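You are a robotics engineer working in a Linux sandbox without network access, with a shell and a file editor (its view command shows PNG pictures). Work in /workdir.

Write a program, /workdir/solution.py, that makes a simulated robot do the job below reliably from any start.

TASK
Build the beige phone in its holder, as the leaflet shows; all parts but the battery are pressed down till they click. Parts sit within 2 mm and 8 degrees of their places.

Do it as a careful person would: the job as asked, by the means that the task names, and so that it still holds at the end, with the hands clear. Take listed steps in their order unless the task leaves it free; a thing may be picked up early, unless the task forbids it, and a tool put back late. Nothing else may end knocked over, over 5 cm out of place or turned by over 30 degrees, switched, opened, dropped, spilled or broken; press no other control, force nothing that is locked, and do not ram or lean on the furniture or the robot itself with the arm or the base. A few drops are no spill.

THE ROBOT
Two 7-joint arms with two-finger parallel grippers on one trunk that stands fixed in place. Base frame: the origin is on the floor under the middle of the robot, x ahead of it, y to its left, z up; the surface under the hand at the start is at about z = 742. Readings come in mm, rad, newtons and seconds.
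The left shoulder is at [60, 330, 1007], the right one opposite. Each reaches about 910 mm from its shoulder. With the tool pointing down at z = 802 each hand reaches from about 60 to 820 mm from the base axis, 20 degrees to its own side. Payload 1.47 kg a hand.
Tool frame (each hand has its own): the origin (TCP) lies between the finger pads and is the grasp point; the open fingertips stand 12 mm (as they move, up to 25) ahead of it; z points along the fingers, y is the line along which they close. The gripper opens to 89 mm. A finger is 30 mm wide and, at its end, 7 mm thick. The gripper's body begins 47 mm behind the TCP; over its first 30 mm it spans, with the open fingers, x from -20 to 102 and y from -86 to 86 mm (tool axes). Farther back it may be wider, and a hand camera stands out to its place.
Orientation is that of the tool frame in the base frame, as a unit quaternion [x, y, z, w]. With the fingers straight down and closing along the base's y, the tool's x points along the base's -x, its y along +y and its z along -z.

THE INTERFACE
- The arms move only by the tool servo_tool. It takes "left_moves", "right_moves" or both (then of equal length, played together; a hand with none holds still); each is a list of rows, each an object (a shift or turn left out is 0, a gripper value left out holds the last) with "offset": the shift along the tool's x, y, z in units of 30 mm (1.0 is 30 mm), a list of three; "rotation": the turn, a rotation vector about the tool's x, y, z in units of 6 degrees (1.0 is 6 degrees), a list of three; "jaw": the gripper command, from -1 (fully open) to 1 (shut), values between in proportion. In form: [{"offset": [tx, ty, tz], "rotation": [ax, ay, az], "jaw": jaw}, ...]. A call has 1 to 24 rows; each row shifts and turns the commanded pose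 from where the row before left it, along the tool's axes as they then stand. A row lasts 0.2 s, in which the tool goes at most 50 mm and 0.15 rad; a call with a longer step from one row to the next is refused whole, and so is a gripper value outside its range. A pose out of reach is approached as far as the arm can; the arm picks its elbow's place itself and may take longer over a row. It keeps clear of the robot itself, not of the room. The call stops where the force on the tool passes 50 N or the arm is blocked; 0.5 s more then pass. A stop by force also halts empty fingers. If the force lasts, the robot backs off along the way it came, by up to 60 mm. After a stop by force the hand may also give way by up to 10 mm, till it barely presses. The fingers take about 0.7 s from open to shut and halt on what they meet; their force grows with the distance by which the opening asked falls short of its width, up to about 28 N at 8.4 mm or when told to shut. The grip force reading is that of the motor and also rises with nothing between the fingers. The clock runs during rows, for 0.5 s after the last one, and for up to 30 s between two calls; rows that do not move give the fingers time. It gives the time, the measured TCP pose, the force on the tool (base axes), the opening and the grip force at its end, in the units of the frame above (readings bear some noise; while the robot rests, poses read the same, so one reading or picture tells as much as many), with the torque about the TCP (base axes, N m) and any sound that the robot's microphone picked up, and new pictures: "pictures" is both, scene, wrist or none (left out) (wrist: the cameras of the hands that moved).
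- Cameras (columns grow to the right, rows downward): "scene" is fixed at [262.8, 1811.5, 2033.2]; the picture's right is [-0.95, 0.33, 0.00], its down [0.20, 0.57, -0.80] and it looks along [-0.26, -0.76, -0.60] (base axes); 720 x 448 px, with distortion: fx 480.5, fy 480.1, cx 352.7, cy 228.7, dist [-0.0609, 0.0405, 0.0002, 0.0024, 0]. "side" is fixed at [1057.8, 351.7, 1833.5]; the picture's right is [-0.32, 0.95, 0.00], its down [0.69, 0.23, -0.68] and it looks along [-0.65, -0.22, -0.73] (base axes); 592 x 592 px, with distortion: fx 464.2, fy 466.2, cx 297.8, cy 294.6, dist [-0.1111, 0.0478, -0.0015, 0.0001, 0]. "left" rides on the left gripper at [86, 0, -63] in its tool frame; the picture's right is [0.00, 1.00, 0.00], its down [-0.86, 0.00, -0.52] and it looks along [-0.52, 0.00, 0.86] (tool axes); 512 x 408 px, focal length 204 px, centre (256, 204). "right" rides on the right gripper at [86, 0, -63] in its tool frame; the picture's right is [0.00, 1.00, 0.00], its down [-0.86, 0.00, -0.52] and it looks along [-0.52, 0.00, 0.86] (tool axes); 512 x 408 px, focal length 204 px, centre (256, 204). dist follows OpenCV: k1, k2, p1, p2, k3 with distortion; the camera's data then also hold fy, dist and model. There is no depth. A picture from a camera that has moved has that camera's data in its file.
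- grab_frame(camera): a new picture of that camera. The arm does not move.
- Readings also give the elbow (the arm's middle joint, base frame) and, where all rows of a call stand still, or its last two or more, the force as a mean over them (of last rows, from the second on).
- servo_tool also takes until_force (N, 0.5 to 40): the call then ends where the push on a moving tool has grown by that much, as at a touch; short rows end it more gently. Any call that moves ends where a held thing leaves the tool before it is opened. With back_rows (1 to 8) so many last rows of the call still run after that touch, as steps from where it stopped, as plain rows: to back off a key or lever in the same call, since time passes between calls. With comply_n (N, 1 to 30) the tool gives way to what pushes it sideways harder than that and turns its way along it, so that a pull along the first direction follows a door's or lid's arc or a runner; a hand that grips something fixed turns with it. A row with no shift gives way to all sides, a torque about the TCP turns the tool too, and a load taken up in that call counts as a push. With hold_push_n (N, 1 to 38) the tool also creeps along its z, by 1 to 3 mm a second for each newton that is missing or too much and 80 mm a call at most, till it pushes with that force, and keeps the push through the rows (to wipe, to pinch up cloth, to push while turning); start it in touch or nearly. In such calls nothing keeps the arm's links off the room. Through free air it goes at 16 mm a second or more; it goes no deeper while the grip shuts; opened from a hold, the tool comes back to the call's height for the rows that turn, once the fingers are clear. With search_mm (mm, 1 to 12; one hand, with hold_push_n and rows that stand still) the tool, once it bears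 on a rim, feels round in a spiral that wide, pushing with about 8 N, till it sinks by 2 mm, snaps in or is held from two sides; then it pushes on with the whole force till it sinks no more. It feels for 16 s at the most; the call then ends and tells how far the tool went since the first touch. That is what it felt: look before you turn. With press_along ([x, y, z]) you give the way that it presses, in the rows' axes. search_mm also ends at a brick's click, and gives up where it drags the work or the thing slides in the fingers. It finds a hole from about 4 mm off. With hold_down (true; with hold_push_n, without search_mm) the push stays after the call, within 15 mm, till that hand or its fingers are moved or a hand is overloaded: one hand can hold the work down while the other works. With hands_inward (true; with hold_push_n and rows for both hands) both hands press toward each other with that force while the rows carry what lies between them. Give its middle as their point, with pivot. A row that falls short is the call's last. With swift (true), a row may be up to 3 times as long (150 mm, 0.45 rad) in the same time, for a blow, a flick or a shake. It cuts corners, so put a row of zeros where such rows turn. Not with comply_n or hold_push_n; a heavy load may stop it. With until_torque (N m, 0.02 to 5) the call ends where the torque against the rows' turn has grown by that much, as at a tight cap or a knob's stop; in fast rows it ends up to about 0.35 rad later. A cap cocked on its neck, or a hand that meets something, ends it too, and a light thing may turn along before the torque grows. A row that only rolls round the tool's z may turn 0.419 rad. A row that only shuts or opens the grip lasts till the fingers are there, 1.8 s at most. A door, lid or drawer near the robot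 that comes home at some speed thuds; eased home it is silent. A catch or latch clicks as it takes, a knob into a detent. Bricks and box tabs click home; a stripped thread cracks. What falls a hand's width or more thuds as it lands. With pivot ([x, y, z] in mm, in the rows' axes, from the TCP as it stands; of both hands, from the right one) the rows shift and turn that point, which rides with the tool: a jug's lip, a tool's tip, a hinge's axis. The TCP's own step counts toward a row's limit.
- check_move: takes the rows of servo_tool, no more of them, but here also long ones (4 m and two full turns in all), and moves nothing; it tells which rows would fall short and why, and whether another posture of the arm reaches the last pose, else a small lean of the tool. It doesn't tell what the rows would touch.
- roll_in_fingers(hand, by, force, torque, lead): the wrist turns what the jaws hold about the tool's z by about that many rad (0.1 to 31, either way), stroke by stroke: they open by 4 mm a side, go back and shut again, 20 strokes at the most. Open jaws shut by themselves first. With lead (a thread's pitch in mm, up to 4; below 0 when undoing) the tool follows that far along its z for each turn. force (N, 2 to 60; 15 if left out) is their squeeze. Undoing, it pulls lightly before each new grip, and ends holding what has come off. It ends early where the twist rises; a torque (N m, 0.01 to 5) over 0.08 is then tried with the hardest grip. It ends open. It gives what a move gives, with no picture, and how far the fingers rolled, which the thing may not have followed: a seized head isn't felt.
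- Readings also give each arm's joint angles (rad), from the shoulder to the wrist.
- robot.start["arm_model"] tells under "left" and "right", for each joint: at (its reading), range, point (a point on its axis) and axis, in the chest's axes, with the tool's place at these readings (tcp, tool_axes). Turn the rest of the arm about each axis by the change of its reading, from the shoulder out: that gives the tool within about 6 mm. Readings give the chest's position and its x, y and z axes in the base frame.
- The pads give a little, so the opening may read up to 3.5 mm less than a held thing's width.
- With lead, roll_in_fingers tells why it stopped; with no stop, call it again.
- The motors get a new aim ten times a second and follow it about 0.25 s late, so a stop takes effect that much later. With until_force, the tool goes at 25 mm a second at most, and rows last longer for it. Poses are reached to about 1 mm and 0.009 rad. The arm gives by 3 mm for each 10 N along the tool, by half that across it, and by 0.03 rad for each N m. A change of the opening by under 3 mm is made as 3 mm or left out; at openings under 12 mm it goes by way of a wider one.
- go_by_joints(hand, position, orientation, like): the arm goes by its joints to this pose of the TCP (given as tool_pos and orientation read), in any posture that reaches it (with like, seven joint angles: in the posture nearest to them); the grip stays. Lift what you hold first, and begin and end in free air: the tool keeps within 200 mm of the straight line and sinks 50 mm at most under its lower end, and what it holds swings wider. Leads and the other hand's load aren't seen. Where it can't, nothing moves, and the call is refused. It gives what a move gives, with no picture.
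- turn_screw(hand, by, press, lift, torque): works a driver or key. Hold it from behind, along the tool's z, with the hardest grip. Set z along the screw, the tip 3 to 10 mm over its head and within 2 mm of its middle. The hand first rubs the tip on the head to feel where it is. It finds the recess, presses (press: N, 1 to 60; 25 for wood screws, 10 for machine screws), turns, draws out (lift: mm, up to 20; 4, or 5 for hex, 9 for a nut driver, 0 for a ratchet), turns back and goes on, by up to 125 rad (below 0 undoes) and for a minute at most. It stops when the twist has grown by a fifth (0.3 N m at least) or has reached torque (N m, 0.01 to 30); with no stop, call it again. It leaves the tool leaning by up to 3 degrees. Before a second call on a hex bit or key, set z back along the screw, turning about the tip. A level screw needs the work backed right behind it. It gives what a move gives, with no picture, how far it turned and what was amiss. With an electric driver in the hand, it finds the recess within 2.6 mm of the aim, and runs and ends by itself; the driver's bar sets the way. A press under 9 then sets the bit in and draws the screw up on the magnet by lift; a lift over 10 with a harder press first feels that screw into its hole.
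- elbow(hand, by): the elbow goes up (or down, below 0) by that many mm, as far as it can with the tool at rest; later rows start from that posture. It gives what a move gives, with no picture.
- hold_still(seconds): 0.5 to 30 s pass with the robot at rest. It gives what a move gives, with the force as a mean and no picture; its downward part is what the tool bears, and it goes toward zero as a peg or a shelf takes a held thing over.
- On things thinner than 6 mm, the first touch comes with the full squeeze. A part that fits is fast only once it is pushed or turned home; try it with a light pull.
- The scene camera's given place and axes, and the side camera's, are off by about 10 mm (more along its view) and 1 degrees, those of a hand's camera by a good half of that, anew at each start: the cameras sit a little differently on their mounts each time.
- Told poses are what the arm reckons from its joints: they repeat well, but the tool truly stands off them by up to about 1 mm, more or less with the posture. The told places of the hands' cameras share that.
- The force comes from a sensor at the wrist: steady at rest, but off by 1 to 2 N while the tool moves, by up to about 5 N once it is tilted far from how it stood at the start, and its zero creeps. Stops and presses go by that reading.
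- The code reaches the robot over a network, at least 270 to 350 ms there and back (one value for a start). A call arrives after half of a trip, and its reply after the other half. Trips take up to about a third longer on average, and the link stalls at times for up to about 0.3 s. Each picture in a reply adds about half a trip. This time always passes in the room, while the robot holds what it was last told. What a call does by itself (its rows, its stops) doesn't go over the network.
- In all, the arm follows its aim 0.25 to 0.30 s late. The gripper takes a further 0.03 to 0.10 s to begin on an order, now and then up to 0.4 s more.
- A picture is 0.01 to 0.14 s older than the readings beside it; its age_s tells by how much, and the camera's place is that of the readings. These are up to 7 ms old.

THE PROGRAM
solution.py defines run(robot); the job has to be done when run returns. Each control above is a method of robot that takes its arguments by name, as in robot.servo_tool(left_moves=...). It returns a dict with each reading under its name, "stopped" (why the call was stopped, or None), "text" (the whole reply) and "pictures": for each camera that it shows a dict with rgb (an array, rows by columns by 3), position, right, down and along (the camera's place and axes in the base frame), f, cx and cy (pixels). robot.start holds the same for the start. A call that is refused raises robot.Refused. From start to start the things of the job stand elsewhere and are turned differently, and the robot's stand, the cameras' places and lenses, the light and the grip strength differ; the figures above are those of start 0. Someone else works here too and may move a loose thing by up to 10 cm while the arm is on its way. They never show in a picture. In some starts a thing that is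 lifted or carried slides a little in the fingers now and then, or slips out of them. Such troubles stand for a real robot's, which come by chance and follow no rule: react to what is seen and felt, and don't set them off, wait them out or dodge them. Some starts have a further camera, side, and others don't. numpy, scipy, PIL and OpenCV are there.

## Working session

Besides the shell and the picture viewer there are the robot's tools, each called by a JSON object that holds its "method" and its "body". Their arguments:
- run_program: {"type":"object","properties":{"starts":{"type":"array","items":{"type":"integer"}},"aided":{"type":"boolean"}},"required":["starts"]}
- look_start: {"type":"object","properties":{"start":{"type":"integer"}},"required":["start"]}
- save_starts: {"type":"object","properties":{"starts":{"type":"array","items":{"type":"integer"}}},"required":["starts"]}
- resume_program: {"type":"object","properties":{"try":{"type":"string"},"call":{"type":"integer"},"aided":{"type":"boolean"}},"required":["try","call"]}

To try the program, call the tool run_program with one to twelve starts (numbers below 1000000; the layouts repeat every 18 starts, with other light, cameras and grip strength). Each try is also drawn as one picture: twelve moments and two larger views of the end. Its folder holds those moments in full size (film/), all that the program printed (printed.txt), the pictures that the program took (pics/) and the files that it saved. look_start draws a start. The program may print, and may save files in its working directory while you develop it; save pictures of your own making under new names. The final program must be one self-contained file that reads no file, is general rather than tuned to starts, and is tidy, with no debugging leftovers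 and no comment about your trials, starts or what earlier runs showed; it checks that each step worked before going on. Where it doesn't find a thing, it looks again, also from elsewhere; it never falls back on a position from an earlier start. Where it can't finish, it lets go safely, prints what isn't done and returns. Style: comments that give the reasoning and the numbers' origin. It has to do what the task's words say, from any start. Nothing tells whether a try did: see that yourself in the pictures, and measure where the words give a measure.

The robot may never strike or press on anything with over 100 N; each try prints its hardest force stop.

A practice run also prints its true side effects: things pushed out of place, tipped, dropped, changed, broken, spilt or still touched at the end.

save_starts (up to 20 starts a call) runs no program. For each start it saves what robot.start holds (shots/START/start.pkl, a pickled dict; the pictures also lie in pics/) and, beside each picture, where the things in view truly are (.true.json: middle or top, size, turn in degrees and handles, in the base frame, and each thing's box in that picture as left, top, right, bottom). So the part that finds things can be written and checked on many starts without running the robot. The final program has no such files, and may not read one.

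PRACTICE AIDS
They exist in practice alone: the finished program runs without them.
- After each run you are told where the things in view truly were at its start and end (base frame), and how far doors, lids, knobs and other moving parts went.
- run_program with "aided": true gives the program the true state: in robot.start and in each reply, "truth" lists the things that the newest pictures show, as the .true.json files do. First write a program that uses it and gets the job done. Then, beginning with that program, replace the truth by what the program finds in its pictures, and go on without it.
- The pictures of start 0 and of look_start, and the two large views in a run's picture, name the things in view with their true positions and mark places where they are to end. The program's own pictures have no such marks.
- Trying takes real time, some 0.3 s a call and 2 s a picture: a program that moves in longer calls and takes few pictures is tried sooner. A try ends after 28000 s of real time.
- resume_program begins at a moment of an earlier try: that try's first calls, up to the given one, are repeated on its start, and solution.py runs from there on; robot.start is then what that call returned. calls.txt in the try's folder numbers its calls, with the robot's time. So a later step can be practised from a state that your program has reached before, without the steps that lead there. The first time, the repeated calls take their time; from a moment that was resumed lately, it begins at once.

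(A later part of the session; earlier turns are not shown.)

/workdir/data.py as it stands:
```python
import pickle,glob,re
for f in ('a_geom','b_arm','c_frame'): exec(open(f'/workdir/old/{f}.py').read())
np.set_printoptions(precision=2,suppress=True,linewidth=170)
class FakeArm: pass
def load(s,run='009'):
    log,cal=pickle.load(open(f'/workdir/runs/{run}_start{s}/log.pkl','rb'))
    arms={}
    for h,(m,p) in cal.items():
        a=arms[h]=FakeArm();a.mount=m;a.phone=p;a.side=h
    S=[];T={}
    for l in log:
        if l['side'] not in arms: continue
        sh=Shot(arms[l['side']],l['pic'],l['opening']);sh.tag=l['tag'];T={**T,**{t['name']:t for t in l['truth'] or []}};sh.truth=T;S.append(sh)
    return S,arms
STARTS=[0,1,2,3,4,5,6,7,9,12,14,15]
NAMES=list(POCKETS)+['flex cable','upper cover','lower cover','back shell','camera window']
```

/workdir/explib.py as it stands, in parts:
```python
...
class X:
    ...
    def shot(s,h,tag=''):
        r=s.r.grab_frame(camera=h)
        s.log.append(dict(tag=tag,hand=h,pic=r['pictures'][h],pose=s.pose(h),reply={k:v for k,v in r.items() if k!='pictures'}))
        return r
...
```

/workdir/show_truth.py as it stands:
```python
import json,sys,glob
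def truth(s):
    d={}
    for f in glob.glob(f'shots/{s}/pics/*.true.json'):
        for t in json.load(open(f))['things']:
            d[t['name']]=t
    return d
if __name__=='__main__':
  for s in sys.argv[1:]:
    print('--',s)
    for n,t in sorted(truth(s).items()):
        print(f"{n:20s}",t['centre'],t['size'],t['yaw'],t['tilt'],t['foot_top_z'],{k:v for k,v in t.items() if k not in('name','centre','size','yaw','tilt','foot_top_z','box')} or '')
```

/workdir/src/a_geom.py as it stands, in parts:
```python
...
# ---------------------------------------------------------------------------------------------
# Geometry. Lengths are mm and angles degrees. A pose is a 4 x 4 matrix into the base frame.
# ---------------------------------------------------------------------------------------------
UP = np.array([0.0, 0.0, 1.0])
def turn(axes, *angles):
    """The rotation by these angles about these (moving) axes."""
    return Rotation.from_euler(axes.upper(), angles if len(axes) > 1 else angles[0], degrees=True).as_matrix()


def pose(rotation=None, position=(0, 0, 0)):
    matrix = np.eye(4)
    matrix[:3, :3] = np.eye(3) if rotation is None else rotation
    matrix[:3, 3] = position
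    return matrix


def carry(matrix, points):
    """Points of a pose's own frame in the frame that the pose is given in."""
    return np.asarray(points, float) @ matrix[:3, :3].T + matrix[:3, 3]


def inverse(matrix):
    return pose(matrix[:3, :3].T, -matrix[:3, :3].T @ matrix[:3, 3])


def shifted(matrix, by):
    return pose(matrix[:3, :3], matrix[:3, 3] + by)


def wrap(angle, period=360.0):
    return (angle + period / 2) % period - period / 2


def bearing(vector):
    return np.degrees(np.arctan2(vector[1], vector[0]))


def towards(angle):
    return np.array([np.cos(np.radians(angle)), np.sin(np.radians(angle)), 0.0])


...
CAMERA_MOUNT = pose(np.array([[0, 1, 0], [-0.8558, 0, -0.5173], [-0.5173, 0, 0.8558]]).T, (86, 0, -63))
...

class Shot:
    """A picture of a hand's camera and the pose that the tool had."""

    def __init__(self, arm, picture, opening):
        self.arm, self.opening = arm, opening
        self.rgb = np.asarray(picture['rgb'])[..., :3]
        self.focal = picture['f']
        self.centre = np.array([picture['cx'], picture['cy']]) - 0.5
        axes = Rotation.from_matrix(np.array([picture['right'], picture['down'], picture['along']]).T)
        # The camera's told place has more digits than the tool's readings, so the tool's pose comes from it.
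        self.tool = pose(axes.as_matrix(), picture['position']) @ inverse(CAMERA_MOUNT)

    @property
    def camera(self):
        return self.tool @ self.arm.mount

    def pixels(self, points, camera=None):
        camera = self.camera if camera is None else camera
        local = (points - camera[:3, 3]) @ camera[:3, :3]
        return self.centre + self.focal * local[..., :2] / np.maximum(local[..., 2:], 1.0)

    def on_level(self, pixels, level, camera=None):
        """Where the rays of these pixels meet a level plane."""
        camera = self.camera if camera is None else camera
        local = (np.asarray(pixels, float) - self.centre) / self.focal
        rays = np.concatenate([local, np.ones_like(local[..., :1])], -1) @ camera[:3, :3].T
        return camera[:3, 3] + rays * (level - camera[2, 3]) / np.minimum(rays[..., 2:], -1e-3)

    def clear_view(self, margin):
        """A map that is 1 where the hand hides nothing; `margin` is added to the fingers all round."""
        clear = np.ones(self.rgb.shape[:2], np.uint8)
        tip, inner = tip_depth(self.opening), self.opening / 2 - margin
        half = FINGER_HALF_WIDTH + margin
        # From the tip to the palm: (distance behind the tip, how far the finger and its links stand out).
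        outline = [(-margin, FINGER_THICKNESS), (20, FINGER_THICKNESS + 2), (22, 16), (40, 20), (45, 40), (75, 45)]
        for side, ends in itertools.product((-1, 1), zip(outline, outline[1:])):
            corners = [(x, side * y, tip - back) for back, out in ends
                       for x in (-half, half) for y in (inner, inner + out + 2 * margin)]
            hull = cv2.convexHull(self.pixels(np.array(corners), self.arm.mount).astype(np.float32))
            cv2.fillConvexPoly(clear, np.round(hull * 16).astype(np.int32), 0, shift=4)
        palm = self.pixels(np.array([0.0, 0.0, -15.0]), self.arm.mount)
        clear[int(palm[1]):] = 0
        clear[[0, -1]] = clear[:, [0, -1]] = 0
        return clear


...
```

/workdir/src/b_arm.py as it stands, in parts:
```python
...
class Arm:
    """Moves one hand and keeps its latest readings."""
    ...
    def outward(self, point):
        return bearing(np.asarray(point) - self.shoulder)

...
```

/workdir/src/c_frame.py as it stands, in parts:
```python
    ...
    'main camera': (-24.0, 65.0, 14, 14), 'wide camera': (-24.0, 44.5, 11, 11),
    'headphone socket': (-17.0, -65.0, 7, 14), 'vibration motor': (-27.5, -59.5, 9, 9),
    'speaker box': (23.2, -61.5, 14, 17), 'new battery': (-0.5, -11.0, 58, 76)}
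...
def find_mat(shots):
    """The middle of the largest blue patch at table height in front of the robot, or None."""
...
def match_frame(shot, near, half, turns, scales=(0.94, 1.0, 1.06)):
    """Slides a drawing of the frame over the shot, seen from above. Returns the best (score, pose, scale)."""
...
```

View /workdir/v/a.png

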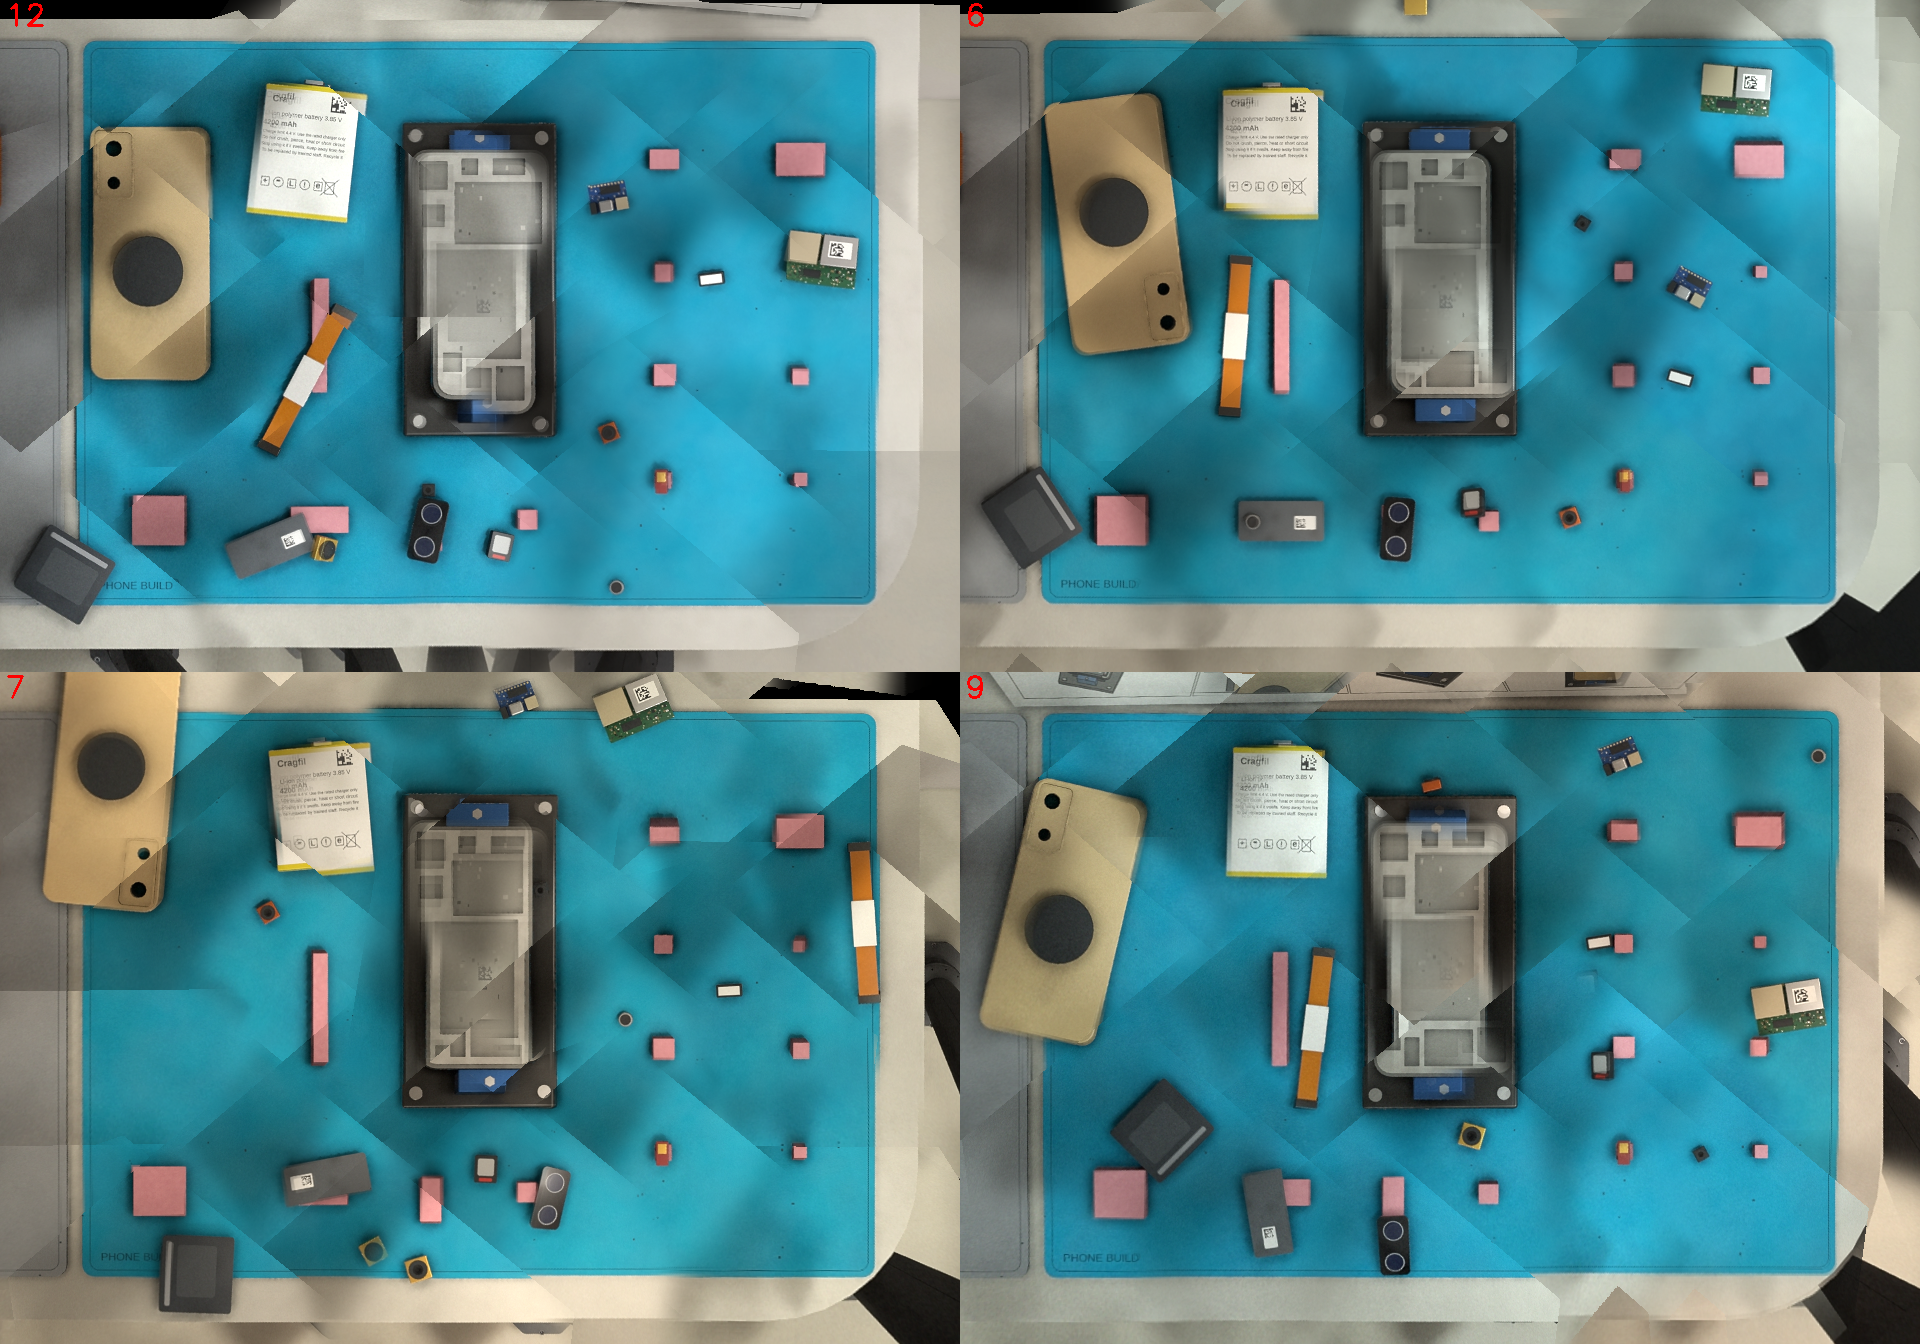

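```bash
cd /workdir
python3 - <<'E'
import pickle,numpy as np
np.set_printoptions(precision=2,suppress=True,linewidth=170)
st=pickle.load(open('shots/12/start.pkl','rb'))
for h in('left','right'):
    m=st['arm_model'][h]
    for k,v in m.items(): print(h,k,np.array(v).round(3).tolist())
print([k for k in st])
E
grep -l -i "check_move" runs/*/calls.txt | head; grep -h -i -A3 "fall short\|falls short" runs/*/printed.txt runs/*/out.txt | head -20; cat exp_survey.py
```

```text
left at [0.682, -0.262, -0.251, 2.17, -0.068, 1.226, -2.679]
left range [[-3.054, 3.054], [-2.025, 2.059], [-3.054, 3.054], [-0.052, 3.159], [-3.054, 3.054], [-1.658, 3.107], [-3.054, 3.054]]
left point [[60.0, 330.0, 0.0], [60.0, 330.0, 0.0], [1.1, 377.8, 283.0], [47.4, 357.0, 296.2], [361.7, 206.2, 253.4], [361.7, 206.2, 253.4], [429.7, 172.3, 156.4]]
left axis [[0.0, 0.0, -1.0], [0.63, 0.776, 0.0], [0.201, -0.163, -0.966], [0.425, 0.903, -0.064], [-0.842, 0.42, 0.337], [0.446, 0.895, -0.0], [-0.0, 0.0, 1.0]]
import pickle, time
NAMES=list(POCKETS)+['flex cable','upper cover','lower cover','back shell','camera window']
def view_pose(arm, point, height, heading, own=0, floor=45):
    """A pose with the camera `height` above the point, leaning out as far as the reach asks."""
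    out = towards(arm.outward(point))
    for back, lean in [(0, lean) for lean in range(0, 31, 3)] + [(back, 30) for back in range(10, 400, 10)]:
        rotation = Rotation.from_rotvec(np.cross(out, UP) * lean, degrees=True).as_matrix() @ tool_turn(heading, own)
        tool = pose(rotation, point + height * UP - back * out - rotation @ CAMERA_MOUNT[:3, 3])
        tool = shifted(tool, UP * max(0, TABLE + floor - hand_outline(tool, FULL_OPENING)[:, 2].min()))
        if arm.spare_reach(tool) > 0:
            break
    return tool
def park(arm):
    side = np.sign(arm.shoulder[1])
    arm.travel(pose(tool_turn(10 * side), arm.shoulder + (270, 70 * side, 30)), TABLE + 150, FULL_OPENING)
def run(robot):
    import contextlib
    with open('out.txt','w') as f, contextlib.redirect_stdout(f): run2(robot)
def run2(robot):
    np.set_printoptions(precision=2,suppress=True,linewidth=200)
    arms=[Arm(robot,h) for h in ('left','right')]; log=[]; T={t['name']:t for t in robot.start['truth']}
    def keep(a,tag):
        s=a.look(); log.append(dict(tag=tag,side=a.side,pic=a.reply['pictures'][a.side],opening=a.opening,truth=a.reply.get('truth'),joints=a.joints)); T.update({t['name']:t for t in a.reply['truth']}); return s
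    m=find_mat([a.shot for a in arms])
    frame=max([match_frame(a.shot,m,120,range(-180,180,4),(1,)) for a in arms],key=lambda b:b[0])[1]
    park(arms[1]); cal={}
    for a in arms:
        shots=[];ms=[];yaw=bearing(frame[:3,0]);c=frame[:3,3]
        for tw,ahead,aside,lean in ((-120,45,40,0),(-50,10,-30,25),(0,45,50,0),(0,45,-50,0),(60,10,30,25),(120,45,-40,0)):
            hd=a.outward(c)+tw*np.sign(a.shoulder[1])
            a.travel(view_pose(a,c+ahead*towards(hd)+aside*towards(hd+90),110,hd,lean),TABLE+60)
            shots.append(keep(a,'cal')); ms.append(match_frame(shots[-1],c,30,yaw+np.arange(-6,7,1.5),(.88,.92,.96,1,1.04,1.08,1.12)))
        q=fit_frame(a,shots,ms); print('q',round(q,2),np.array([b[0] for b in ms]))
        frame=a.phone; cal[a.side]=(a.mount,a.phone)
        hd=bearing(frame[:3,1])
        xs=(-190,-20) if a.side=='left' else (20,170)
        for i,x in enumerate(xs[::-1] if a.side=='left' else xs):
            for y in (-150,-55,40,130)[::1 if i==0 else -1]:
                if x==20: continue
                a.travel(view_pose(a,carry(frame,(x,y,-25)),140,hd),TABLE+60); keep(a,'survey')
        for n,t in list(T.items()):
            p=np.array([*t['centre'][:2],TABLE]); 
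            if n not in NAMES or (np.linalg.norm(p-arms[0].shoulder)<np.linalg.norm(p-arms[1].shoulder))!=(a.side=='left'): continue
            for dh,ahead in ((-40,15),(40,50)):
                p=np.array([*T[n]['centre'][:2],TABLE])
                a.travel(view_pose(a,p+ahead*towards(hd+dh),110,hd+dh,0,36),TABLE+36); keep(a,n)
        p=carry(frame,(0,-25,12)); t=pose(tool_turn(hd),p+25*UP)
        if a.spare_reach(t)>0:
            a.travel(t,TABLE+60,10); a.servo([{}]*2); keep(a,'closed')
            a.follow([(shifted(t,-20*UP),1)],until_force=2)
            print('floor',carry(inverse(frame),carry(a.tool,(0,0,tip_depth(a.opening)))),a.force,a.reading_error)
        park(a); pickle.dump((log,cal),open('log.pkl','wb'))
    print('t',a.reply['time_s'])
    pickle.dump((log,cal),open('log.pkl','wb'))Traceback (most recent call last):
  File "<stdin>", line 6, in <module>
numpy._core._exceptions._UFuncOutputCastingError: Cannot cast ufunc 'multiply' output from dtype('float64') to dtype('bool') with casting rule 'same_kind'
```

```bash
cd /workdir; cat > t9.py <<'E'
from data import *
from show_truth import truth
import pickle
PH={}
for s in range(18):
    T=truth(s)
    run='009' if s in STARTS else '016' if s in(13,16) else None
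    st=pickle.load(open(f'shots/{s}/start.pkl','rb'))
    class R: start=st
    arms=[Arm(R,h) for h in('left','right')]
    if run:
        S,A=load(s,run); ph=list(A.values())[0].phone; T={**S[-1].truth,**T}
    else:
        m=find_mat([a.shot for a in arms]); ph=max([match_frame(a.shot,m,120,range(-180,180,4),(1,)) for a in arms],key=lambda b:b[0])[1]
    PH[s]=ph; yaw=bearing(ph[:3,0])
    print('--',s,'phone',ph[:3,3].round(),round(yaw),'dist',[round(np.linalg.norm((ph[:3,3]-a.shoulder)[:2])) for a in arms], 'missing',[n for n in NAMES if n not in T])
    for n in NAMES:
        if n not in T: continue
        t=T[n]; p=carry(inverse(ph),t['centre']); d=[np.linalg.norm((t['centre']-a.shoulder)[:2]) for a in arms]; k=int(np.argmin(d))
        if min(d)>715 or t['tilt']>8 or p[1]>115 or p[0]<-250 or min(d)<200 or p[1]<-205:
            print(f"   {n:17s} at {p[:2].round()} d {np.round(d)} yaw_vs_out {wrap(t['yaw']-arms[k].outward(t['centre'])):.0f} yaw {wrap(t['yaw']-yaw):.0f} tilt {t['tilt']} z {t['foot_top_z']}")
pickle.dump(PH,open('v/phones.pkl','wb'))
E
python3 t9.py
```

```text
-- 0 phone [527. -16. 768.] -135 dist [582, 562] missing []
   vibration motor   at [193. 142.] d [725. 438.] yaw_vs_out 144 yaw -71 tilt 0 z [742.0, 747.0]
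   camera window     at [ -20. -155.] d [434. 574.] yaw_vs_out -104 yaw -0 tilt 43 z [742.0, 757.0]
-- 1 phone [668. 124. 767.] -135 dist [642, 758] missing []
   new main board    at [212.  15.] d [594. 553.] yaw_vs_out -136 yaw 31 tilt 13 z [742.0, 756.0]
   port board        at [ 92. 152.] d [752. 708.] yaw_vs_out -173 yaw -15 tilt 0 z [742.0, 746.0]
   new battery       at [-109.   84.] d [767. 881.] yaw_vs_out -132 yaw -11 tilt 0 z [749.0, 755.0]
   flex cable        at [-260.   64.] d [ 840. 1025.] yaw_vs_out 41 yaw 171 tilt 0 z [742.0, 748.0]
   lower cover       at [  56. -114.] d [515. 695.] yaw_vs_out -123 yaw -7 tilt 10 z [738.0, 748.0]
-- 2 phone [632. -53. 767.] -135 dist [689, 636] missing []
   new main board    at [191. -53.] d [626. 438.] yaw_vs_out 180 yaw -21 tilt 18 z [742.0, 760.0]
   vibration motor   at [169. 132.] d [809. 551.] yaw_vs_out 69 yaw -149 tilt 0 z [742.0, 747.0]
   new battery       at [-111.   86.] d [800. 771.] yaw_vs_out -158 yaw -1 tilt 0 z [749.0, 755.0]
   lower cover       at [-232.   82.] d [841. 882.] yaw_vs_out 77 yaw -167 tilt 10 z [738.0, 748.0]
   back shell        at [-210.  -12.] d [747. 834.] yaw_vs_out -29 yaw 88 tilt 0 z [742.0, 761.0]
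   camera window     at [ -46. -146.] d [559. 649.] yaw_vs_out -143 yaw -34 tilt 26 z [742.0, 755.0]
-- 3 phone [632.  88. 767.] -135 dist [621, 708] missing []
   new main board    at [ 81. 147.] d [738. 669.] yaw_vs_out -123 yaw 35 tilt 0 z [742.0, 746.0]
   main camera       at [53. 41.] d [642. 664.] yaw_vs_out -88 yaw 18 tilt 54 z [742.0, 757.0]
   new battery       at [-107.   82.] d [741. 829.] yaw_vs_out -121 yaw -4 tilt 0 z [749.0, 755.0]
   flex cable        at [-115. -172.] d [533. 818.] yaw_vs_out -110 yaw 21 tilt 25 z [740.0, 753.0]
   lower cover       at [161. -81.] d [499. 539.] yaw_vs_out 158 yaw -104 tilt 10 z [738.0, 748.0]
   back shell        at [-236.   89.] d [814. 956.] yaw_vs_out -124 yaw 1 tilt 0 z [742.0, 761.0]
   camera window     at [  26. -140.] d [483. 675.] yaw_vs_out -112 yaw 4 tilt 19 z [742.0, 757.0]
-- 4 phone [526. -17. 767.] -135 dist [582, 561] missing []
   new main board    at [220.  10.] d [601. 351.] yaw_vs_out -126 yaw 34 tilt 11 z [742.0, 755.0]
   port board        at [113. 121.] d [697. 494.] yaw_vs_out -163 yaw -11 tilt 0 z [742.0, 746.0]
-- 5 phone [668.  54. 767.] -135 dist [668, 719] missing []
   earpiece          at [109. -44.] d [595. 604.] yaw_vs_out -117 yaw -15 tilt 90 z [742.0, 750.0]
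   front camera      at [141.  90.] d [722. 613.] yaw_vs_out -163 yaw -7 tilt 180 z [742.0, 747.0]
   main camera       at [ 61. 133.] d [778. 704.] yaw_vs_out -69 yaw 87 tilt 0 z [742.0, 749.0]
   new battery       at [-101.   90.] d [790. 840.] yaw_vs_out -115 yaw 0 tilt 0 z [749.0, 755.0]
   upper cover       at [-251. -177.] d [662. 953.] yaw_vs_out -29 yaw 108 tilt 0 z [742.0, 748.0]
   lower cover       at [-174. -123.] d [649. 877.] yaw_vs_out 15 yaw 144 tilt 10 z [738.0, 748.0]
   back shell        at [-204.   23.] d [783. 924.] yaw_vs_out -132 yaw -8 tilt 0 z [742.0, 761.0]
-- 6 phone [562.  18. 767.] -135 dist [591, 611] missing []
   new main board    at [186. 119.] d [696. 473.] yaw_vs_out -156 yaw -5 tilt 0 z [742.0, 746.0]
   main camera       at [-15. 174.] d [764. 677.] yaw_vs_out -155 yaw 0 tilt 180 z [740.0, 747.0]
   speaker box       at [  20. -138.] d [452. 582.] yaw_vs_out -97 yaw 8 tilt 27 z [741.0, 756.0]
   upper cover       at [-256. -148.] d [579. 858.] yaw_vs_out 171 yaw -57 tilt 0 z [742.0, 748.0]
-- 7 phone [632.  88. 768.] -135 dist [622, 709] missing []
   new main board    at [ 96. 153.] d [742. 660.] yaw_vs_out -135 yaw 22 tilt 5 z [740.0, 748.0]
   port board        at [ 23. 158.] d [763. 729.] yaw_vs_out -139 yaw 20 tilt 6 z [740.0, 747.0]
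   new battery       at [-100.   90.] d [745. 826.] yaw_vs_out -112 yaw 5 tilt 0 z [749.0, 755.0]
   back shell        at [-229.  107.] d [825. 955.] yaw_vs_out 51 yaw 175 tilt 0 z [742.0, 761.0]
   camera window     at [  44. -154.] d [462. 658.] yaw_vs_out -127 yaw -13 tilt 24 z [742.0, 752.0]
-- 8 phone [701. -61. 767.] -136 dist [751, 695] missing ['front camera', 'vibration motor']
   new battery       at [-114.   79.] d [861. 831.] yaw_vs_out -156 yaw 1 tilt 0 z [749.0, 755.0]
   flex cable        at [-122.  -32.] d [761. 800.] yaw_vs_out -108 yaw 6 tilt 0 z [742.0, 748.0]
   lower cover       at [ 127. -196.] d [535. 524.] yaw_vs_out -122 yaw 52 tilt 10 z [738.0, 748.0]
   back shell        at [-228.    4.] d [842. 913.] yaw_vs_out -138 yaw -18 tilt 0 z [742.0, 761.0]
   camera window     at [  17. -173.] d [580. 636.] yaw_vs_out -120 yaw -13 tilt 13 z [742.0, 753.0]
-- 9 phone [597.  54. 767.] -135 dist [604, 660] missing []
   port board        at [113. 124.] d [702. 585.] yaw_vs_out -135 yaw 22 tilt 0 z [742.0, 746.0]
   wide camera       at [ -4. 106.] d [707. 689.] yaw_vs_out 121 yaw -77 tilt 90 z [742.0, 753.0]
   vibration motor   at [237. 123.] d [699. 474.] yaw_vs_out -30 yaw 121 tilt 0 z [742.0, 747.0]
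   speaker box       at [102. -70.] d [511. 550.] yaw_vs_out -98 yaw 1 tilt 33 z [742.0, 754.0]
   new battery       at [-100.   90.] d [723. 776.] yaw_vs_out -114 yaw -1 tilt 0 z [749.0, 755.0]
   back shell        at [-235.   25.] d [732. 896.] yaw_vs_out -138 yaw -13 tilt 0 z [742.0, 761.0]
   camera window     at [ -28. -183.] d [446. 684.] yaw_vs_out -117 yaw 2 tilt 12 z [742.0, 753.0]
-- 10 phone [585.   8. 767.] -92 dist [616, 625] missing ['front camera', 'vibration motor']
   earpiece          at [ 77. 122.] d [760. 694.] yaw_vs_out -84 yaw 30 tilt 0 z [742.0, 747.0]
   lower cover       at [-124. -112.] d [461. 626.] yaw_vs_out -164 yaw -97 tilt 10 z [738.0, 748.0]
   camera window     at [  25. -150.] d [507. 492.] yaw_vs_out -158 yaw -26 tilt 23 z [741.0, 757.0]
-- 11 phone [597. -20. 767.] -136 dist [641, 620] missing ['vibration motor']
   new main board    at [121. 120.] d [745. 551.] yaw_vs_out -143 yaw 8 tilt 0 z [742.0, 746.0]
   wide camera       at [175. 121.] d [746. 505.] yaw_vs_out -56 yaw 92 tilt 0 z [742.0, 748.0]
   new battery       at [-112.   86.] d [755. 751.] yaw_vs_out -167 yaw -5 tilt 0 z [749.0, 755.0]
   upper cover       at [-250. -124.] d [637. 852.] yaw_vs_out 38 yaw 166 tilt 0 z [742.0, 748.0]
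   lower cover       at [-168. -142.] d [574. 770.] yaw_vs_out 152 yaw -85 tilt 10 z [738.0, 748.0]
   back shell        at [-205.   69.] d [776. 836.] yaw_vs_out -109 yaw 8 tilt 0 z [742.0, 761.0]
-- 12 phone [585.  10. 768.] -90 dist [615, 625] missing []
   new main board    at [214.  14.] d [759. 554.] yaw_vs_out -110 yaw -7 tilt 19 z [742.0, 756.0]
   main camera       at [ -97. -168.] d [421. 564.] yaw_vs_out 107 yaw 165 tilt 42 z [742.0, 756.0]
   upper cover       at [-259. -184.] d [346. 689.] yaw_vs_out -111 yaw -31 tilt 0 z [742.0, 748.0]
-- 13 phone [526. -18. 767.] -135 dist [582, 560] missing []
   new main board    at [223. 132.] d [721. 406.] yaw_vs_out -133 yaw 11 tilt 0 z [742.0, 746.0]
   port board        at [ 66. 132.] d [707. 540.] yaw_vs_out -170 yaw -16 tilt 0 z [742.0, 746.0]
   lower cover       at [-23. 151.] d [734. 628.] yaw_vs_out 3 yaw 159 tilt 5 z [738.0, 746.0]
-- 14 phone [561. -54. 768.] -135 dist [631, 572] missing []
   new main board    at [178. 136.] d [768. 475.] yaw_vs_out -118 yaw 24 tilt 0 z [742.0, 746.0]
   front camera      at [ 75. 144.] d [770. 563.] yaw_vs_out 104 yaw -109 tilt 0 z [742.0, 747.0]
   main camera       at [-34. 110.] d [745. 643.] yaw_vs_out 152 yaw -53 tilt 32 z [742.0, 755.0]
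   upper cover       at [-252.   75.] d [776. 835.] yaw_vs_out -146 yaw -30 tilt 0 z [742.0, 748.0]
   lower cover       at [-19. 136.] d [769. 641.] yaw_vs_out -100 yaw 53 tilt 10 z [738.0, 748.0]
   camera window     at [ -19. -149.] d [487. 568.] yaw_vs_out -91 yaw 11 tilt 28 z [742.0, 755.0]
-- 15 phone [667.  53. 767.] -135 dist [667, 718] missing []
   port board        at [ 69. 138.] d [780. 697.] yaw_vs_out -135 yaw 20 tilt 0 z [742.0, 746.0]
   vibration motor   at [ 189. -206.] d [422. 513.] yaw_vs_out -119 yaw -23 tilt 27 z [739.0, 749.0]
   new battery       at [-106.   86.] d [788. 842.] yaw_vs_out -116 yaw 0 tilt 0 z [749.0, 755.0]
   lower cover       at [-150. -184.] d [585. 851.] yaw_vs_out -69 yaw 62 tilt 10 z [738.0, 748.0]
   back shell        at [-194.   65.] d [812. 922.] yaw_vs_out 61 yaw -177 tilt 0 z [742.0, 761.0]
   camera window     at [ -74. -141.] d [574. 774.] yaw_vs_out -102 yaw 20 tilt 24 z [742.0, 752.0]
-- 16 phone [595. -88. 766.] -135 dist [679, 587] missing []
   new main board    at [201. -10.] d [674. 400.] yaw_vs_out -138 yaw 12 tilt 15 z [742.0, 754.0]
   wide camera       at [120. 143.] d [818. 555.] yaw_vs_out -127 yaw 14 tilt 0 z [742.0, 748.0]
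   new battery       at [-111.   90.] d [789. 725.] yaw_vs_out -159 yaw -3 tilt 0 z [749.0, 755.0]
   lower cover       at [ 58. -70.] d [604. 511.] yaw_vs_out -88 yaw 76 tilt 9 z [742.0, 752.0]
   back shell        at [-237.   49.] d [791. 828.] yaw_vs_out -124 yaw -10 tilt 0 z [742.0, 761.0]
   camera window     at [ -22. -147.] d [538. 574.] yaw_vs_out -84 yaw 17 tilt 27 z [741.0, 757.0]
-- 17 phone [599.  45. 767.] -136 dist [609, 656] missing ['earpiece', 'front camera', 'vibration motor']
   speaker box       at [125. -70.] d [513. 524.] yaw_vs_out -110 yaw -13 tilt 35 z [742.0, 754.0]
   new battery       at [-117.   78.] d [725. 786.] yaw_vs_out -110 yaw 5 tilt 0 z [749.0, 755.0]
   lower cover       at [-230. -120.] d [621. 878.] yaw_vs_out -14 yaw 118 tilt 10 z [738.0, 748.0]
   back shell        at [-223.   19.] d [726. 879.] yaw_vs_out -128 yaw -3 tilt 0 z [742.0, 761.0]
   camera window     at [ -22. -163.] d [466. 673.] yaw_vs_out -116 yaw 1 tilt 39 z [742.0, 756.0]
```

```bash
cd /workdir; python3 - <<'E'
import re
s=open('old/a_geom.py').read()
head=s[:s.index('class Shot:')]
head=head.replace("A pose is a 4 x 4 matrix into the base frame.","A pose is a 4 x 4 matrix.\n# All work is done in the phone's axes: x to the right and y to the cameras' end as the leaflet\n# draws it, z up, and the origin on the mat under the middle of the phone.")
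head+='''class Shot:
    """A picture of a hand's camera and the pose that the tool had."""

    def __init__(self, arm, picture, opening):
        self.arm, self.opening = arm, opening
        self.rgb = np.asarray(picture['rgb'])[..., :3]
        self.focal = picture['f']
        self.centre = np.array([picture['cx'], picture['cy']]) - 0.5
        axes = Rotation.from_matrix(np.array([picture['right'], picture['down'], picture['along']]).T)
        # The camera's told place has more digits than the tool's readings, so the tool's pose comes from it.
        self.tool_in_base = pose(axes.as_matrix(), picture['position']) @ inverse(CAMERA_MOUNT)

    @property
    def tool(self):
        return inverse(self.arm.origin) @ self.tool_in_base

    @property
    def camera(self):
        return self.tool @ self.arm.mount

    def pixels(self, points, camera=None):
        camera = self.camera if camera is None else camera
        local = (points - camera[:3, 3]) @ camera[:3, :3]
        return self.centre + self.focal * local[..., :2] / np.maximum(local[..., 2:], 1.0)

    def rays(self, pixels):
        """The pixels' rays in the camera's axes, 1 mm deep."""
        local = (np.asarray(pixels, float) - self.centre) / self.focal
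        return np.concatenate([local, np.ones_like(local[..., :1])], -1)

    def on_level(self, pixels, level, camera=None):
        """Where the rays of these pixels meet a level plane."""
        camera = self.camera if camera is None else camera
        rays = self.rays(pixels) @ camera[:3, :3].T
        return camera[:3, 3] + rays * (level - camera[2, 3]) / np.minimum(rays[..., 2:], -1e-3)

'''+s[s.index('    def clear_view'):]
open('src/a_geom.py','w').write(head)
E
cat > src/d_models.py <<'E'
# ---------------------------------------------------------------------------------------------
# What things look like. Sizes and colours are measured on the kit.
# ---------------------------------------------------------------------------------------------
class Prism:
    """An upright convex block. `paint` names the colour of its top, then those of its sides and bottom."""

    def __init__(self, outline, foot, top, paint):
        self.outline, self.foot, self.top = np.array(outline, float), foot, top
        names = paint.split()
        names += names[-1:] * 2
        self.corners = np.array([(*corner, z) for z in (foot, top) for corner in self.outline])
        runs = np.roll(self.outline, -1, 0) - self.outline
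        outward = np.c_[runs[:, 1], -runs[:, 0], np.zeros(len(runs))] / np.linalg.norm(runs, axis=1)[:, None]
        self.normals = np.r_[[UP, -UP], outward].astype(np.float32)
        self.offsets = np.r_[top, -foot, (outward[:, :2] * self.outline).sum(1)].astype(np.float32)
        self.paints = np.array([PAINT_NAMES.index(name) for name in [names[0], names[2]] + [names[1]] * len(runs)])

    def cast(self, starts, rays):
        """How far along each ray it enters the block (infinite for a miss), and through which face."""
        rates = self.normals @ rays.T.astype(np.float32) + np.float32(1e-9)
        lengths = (self.offsets[:, None] - self.normals @ starts.T.astype(np.float32)) / rates
        entries = np.where(rates < 0, lengths, -np.inf)
        entry, leave = entries.max(0), np.where(rates > 0, lengths, np.inf).min(0)
        return np.where((entry < leave) & (leave > 0), entry, np.inf), (entries == entry).argmax(0)


def box(x0, x1, y0, y1, foot, top, paint, radius=0.0):
    outline = [np.array([x - radius * np.sign(x - (x0 + x1) / 2), y - radius * np.sign(y - (y0 + y1) / 2)])
               + radius * towards(90 * quarter + angle)[:2]
               for quarter, (x, y) in enumerate([(x1, y1), (x0, y1), (x0, y0), (x1, y0)])
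               for angle in ((0, 30, 60, 90) if radius else (0,))]
    return Prism(outline, foot, top, paint)


def block(x, y, width, length, foot, top, paint, radius=0.0):
    return box(x - width / 2, x + width / 2, y - length / 2, y + length / 2, foot, top, paint, radius)


def disc(x, y, diameter, foot, top, paint):
    return Prism([(x, y) + diameter / 2 * towards(angle)[:2] for angle in range(0, 360, 20)], foot, top, paint)


MAT_BOUNDS = (-256, 244, -211, 139)
TABLE_TOP = -2.0
RIM = 25.0
PADS = [(199.5, 75.5, 30, 21), (114.5, 75.5, 18, 12.5), (114.5, 5.5, 11.5, 11.5), (199.5, 6, 7.5, 7.5),
        (114.5, -59.3, 13, 13), (199.5, -59.3, 10, 10), (114.5, -124.5, 10, 10), (199.5, -124.3, 8, 8),
        (-100, -34.5, 10, 70.5), (-200, -149.8, 32, 30), (-100.3, -149.8, 36.5, 16), (-30.2, -154.2, 13, 28),
        (29.5, -149.5, 12, 12), (-100, 75.5, 40, 53)]
BENCH = [box(-2000, 2000, -2000, 2000, -30, TABLE_TOP, 'table'), box(-765, -265, -211, 139, TABLE_TOP, 0, 'grey_mat'),
         box(*MAT_BOUNDS, TABLE_TOP, 0, 'mat'), *[block(*pad, 0, 7, 'pad pad_side') for pad in PADS],
         block(0, 0, 96, 196, 0, 6, 'holder'), block(0, 0, 71, 154, 6, 18, 'holder'),
         block(0, 0, 71, 154, 18, RIM, 'frame', 9),
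         *[block(0, y, 31, 11, 6, 18, 'clamp') for y in (-82.5, 82.5)],
         *[disc(x, y, 8, 6, 7, 'frame') for x in (-40, 40) for y in (-90, 90)]]

SHAPES = {
    'port board': [
        block(0, 0, 24, 18, 0, 0.8, 'blue_board'), box(-12, -8.2, -9, -1.6, 0.8, 4, 'black'),
        box(-6, 2, -9, -1.6, 0.8, 4, 'silver silver_side'), box(4.3, 12, -9, -1.6, 0.8, 4, 'brass brass_side'),
        box(-4.4, 8.3, 2.3, 7, 0.8, 1.8, 'black')],
    'main board': [
        block(0, 0, 44, 31, 0, 0.8, 'green_board'), box(-22, -1.8, -4.1, 15.5, 0.8, 4, 'brass brass_side'),
        box(0.2, 22, -4.1, 15.5, 0.8, 4, 'silver silver_side'), box(3.8, 18.3, 0.9, 11.4, 4, 4.05, 'white'),
        box(5, 13, 2.2, 10.2, 4.05, 4.1, 'print'), box(-11.5, 1.3, -11.5, -6.5, 0.8, 1.8, 'black')],
    'front camera': [block(0, 0, 8, 8, 0, 4.5, 'black'), disc(0, 0, 7, 4.5, 5.5, 'barrel'),
                     disc(0, 0, 3.8, 5.5, 5.55, 'glass')],
    'earpiece': [block(0, 0, 16, 8, 0, 5, 'black'), block(0, 0, 13.5, 5.5, 5, 5.05, 'white')],
    'wide camera': [block(0, 0, 11, 11, 0, 5, 'orange orange_side orange'), disc(0, 0, 9.3, 5, 6, 'barrel'),
                    disc(0, 0, 5, 6, 6.05, 'glass')],
    'main camera': [block(0, 0, 14, 14, 0, 6, 'gold gold_side gold'), disc(0, 0, 11.5, 6, 7, 'barrel'),
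                    disc(0, 0, 6.5, 7, 7.05, 'glass')],
    'speaker box': [block(0, 0, 14, 17, 0, 5, 'black'), box(-5.3, 5.3, -4.3, 6.6, 5, 5.05, 'mesh'),
                    box(-4.2, 4.2, -7.8, -5.5, 5, 5.05, 'red')],
    'vibration motor': [disc(0, 0, 9, 0, 4, 'silver silver_side silver'), disc(0, 0, 6.3, 4, 4.5, 'barrel')],
    'headphone socket': [block(0, 0, 7, 14, 0, 5, 'red'), box(-2.6, 2.6, 0, 5.7, 5, 5.05, 'gold')],
    'battery': [
        block(0, 0, 58, 70.6, 0, 6, 'white silver_side'), *[block(0, y, 58, 2.7, 0, 6, 'yellow') for y in (-36.65, 36.65)],
        box(13, 22, 24, 33, 6, 6.05, 'print'), box(-24, 22, -2, 22, 6, 6.05, 'text')],
    'flex cable': [
        block(0, 0, 12, 90, 3.5, 4, 'foil'), block(0, 0, 14, 28, 3.5, 6, 'white'),
        *[block(0, y, 13, 5.5, 0, 4, 'plug') for y in (-47.75, 47.75)]],
    'lower cover': [
        block(0, 0, 52, 24, 5, 6, 'light_cover', 2), box(-24, 24, -12, -11, 0, 5, 'light_cover'),
        box(8, 21, -5.5, 2.7, 6, 6.05, 'white'), box(8.8, 14.5, -4.3, 1.5, 6.05, 6.1, 'print')],
    'upper cover': [
        block(0, 0, 48, 45, 5, 6, 'dark_cover', 3), *[block(x, 0, 1, 40, 0, 5, 'dark_cover') for x in (-23.5, 23.5)],
        box(-20, 20, 16.5, 20, 6, 6.05, 'stripe')],
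    'back shell': [
        block(0, 0, 72, 156, 0, 8.5, 'beige beige_side', 9), disc(0, -6, 38, 13, 19, 'knob'),
        disc(-24, 65, 9, 8.5, 8.55, 'hole'), disc(-24, 44.5, 7, 8.5, 8.55, 'hole')],
    'camera window': [
        block(0, 0, 19, 38, 0, 2.6, 'window', 3), *[disc(0, y, 12.5, 2.6, 2.65, 'ring') for y in (-10, 10)],
        *[disc(0, y, 10.8, 2.65, 2.7, 'navy') for y in (-10, 10)]]}


def draw(shot, things, step):
    """The paint and the depth at every `step`th pixel of the shot, for things given as (prisms, pose)."""
    rows, columns = shot.rgb.shape[:2]
    pixels = np.stack(np.meshgrid(np.arange(0, columns, step), np.arange(0, rows, step)), -1) + (step - 1) / 2
    rays, depth = shot.rays(pixels), np.full(pixels.shape[:2], 5000, np.float32)
    paint = np.zeros(depth.shape, np.uint8)
    for prisms, place in things:
        camera = inverse(place) @ shot.camera
        for prism in prisms:
            corners = shot.pixels(prism.corners, camera) / step
            low, high = np.maximum(corners.min(0) - 1, 0).astype(int), np.maximum(corners.max(0) + 2, 0).astype(int)
            patch = np.s_[low[1]:high[1], low[0]:high[0]]
            if depth[patch].size:
                length, face = prism.cast(camera[None, :3, 3], rays[patch].reshape(-1, 3) @ camera[:3, :3].T)
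                length, face = length.reshape(depth[patch].shape), face.reshape(depth[patch].shape)
                nearer = (length < depth[patch]) & (length > 0)
                depth[patch][nearer], paint[patch][nearer] = length[nearer], prism.paints[face[nearer]]
    return paint, depth
E
cat > src/c_paint.py <<'E'
PAINT_NAMES = 'table grey_mat mat pad pad_side holder frame clamp blue_board black silver silver_side brass brass_side green_board white print barrel glass orange orange_side gold gold_side mesh red yellow text foil plug light_cover dark_cover stripe beige beige_side knob hole window ring navy'.split()
E
cat > data2.py <<'E'
import pickle,glob,re,sys,time
for f in sorted(glob.glob('/workdir/src/[a-y]_*.py')): exec(compile(open(f).read(),f,'exec'))
np.set_printoptions(precision=2,suppress=True,linewidth=190)
class FakeArm: pass
REN={'new main board':'main board','new battery':'battery'}
def load(s,run='009'):
    log,cal=pickle.load(open(f'/workdir/runs/{run}_start{s}/log.pkl','rb'))
    arms={}
    for h,(m,p) in cal.items():
        a=arms[h]=FakeArm();a.mount=m;a.origin=shifted(p,(0,0,-25));a.side=h
    S=[];T={}
    for l in log:
        if l['side'] not in arms: continue
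        sh=Shot(arms[l['side']],l['pic'],l['opening']);sh.tag=REN.get(l['tag'],l['tag']);T={**T,**{REN.get(t['name'],t['name']):t for t in l['truth'] or []}};sh.truth=T;S.append(sh)
    return S,arms
def true_pose(t,origin):
    """flat pose from truth, phone coords (z from truth foot)"""
    P=inverse(origin)@pose(turn('z',t['yaw']),t['centre']); P[2,3]=t['foot_top_z'][0]-742; return P
STARTS=[0,1,2,3,4,5,6,7,9,12,14,15]
def outline(sh,things,k=3,im=None,col=(255,0,255)):
    big=FakeArm(); 
    import copy; b=copy.copy(sh); b.rgb=cv2.resize(sh.rgb,None,fx=k,fy=k,interpolation=cv2.INTER_CUBIC); b.focal=sh.focal*k; b.centre=(sh.centre+.5)*k-.5
    p,d=draw(b,things,1); e=(p!=np.roll(p,1,0))|(p!=np.roll(p,1,1))
    im=b.rgb.copy(); im[e]=col; return im
E
mv src/c_frame.py src/c_frame.txt; mv src/b_arm.py src/b_arm.txt
cat > t10.py <<'E'
from data2 import *
S,A=load(16,'016'); print([ (i,s.tag) for i,s in enumerate(S)])
out=[]
for i in map(int,sys.argv[1:]):
    sh=S[i]; things=[(BENCH,np.eye(4))]+[(SHAPES[n],true_pose(t,sh.arm.origin)) for n,t in sh.truth.items() if n in SHAPES and t['tilt']==0]
    t=time.time(); draw(sh,things,2); print(time.time()-t)
    out.append(outline(sh,things,2))
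cv2.imwrite('v/a.png',np.vstack([np.hstack(out[i:i+2]) for i in range(0,len(out),2)])[...,::-1])
E
python3 t10.py 0 1 4 5
```

```text
[(0, 'cal'), (1, 'cal'), (2, 'cal'), (3, 'cal'), (4, 'cal'), (5, 'cal'), (6, 'port board'), (7, 'port board'), (8, 'main board'), (9, 'main board'), (10, 'main board'), (11, 'earpiece'), (12, 'earpiece'), (13, 'wide camera'), (14, 'wide camera'), (15, 'headphone socket'), (16, 'headphone socket'), (17, 'vibration motor'), (18, 'vibration motor'), (19, 'front camera'), (20, 'front camera'), (21, 'main camera'), (22, 'main camera'), (23, 'speaker box'), (24, 'speaker box'), (25, 'camera window'), (26, 'camera window'), (27, 'lower cover'), (28, 'lower cover'), (29, 'lower cover'), (30, 'flex cable'), (31, 'flex cable'), (32, 'flex cable'), (33, 'battery'), (34, 'battery'), (35, 'battery'), (36, 'back shell'), (37, 'back shell'), (38, 'back shell'), (39, 'upper cover'), (40, 'upper cover'), (41, 'upper cover')]
0.01929306983947754
0.012331008911132812
0.011265277862548828
0.0130462646484375
```

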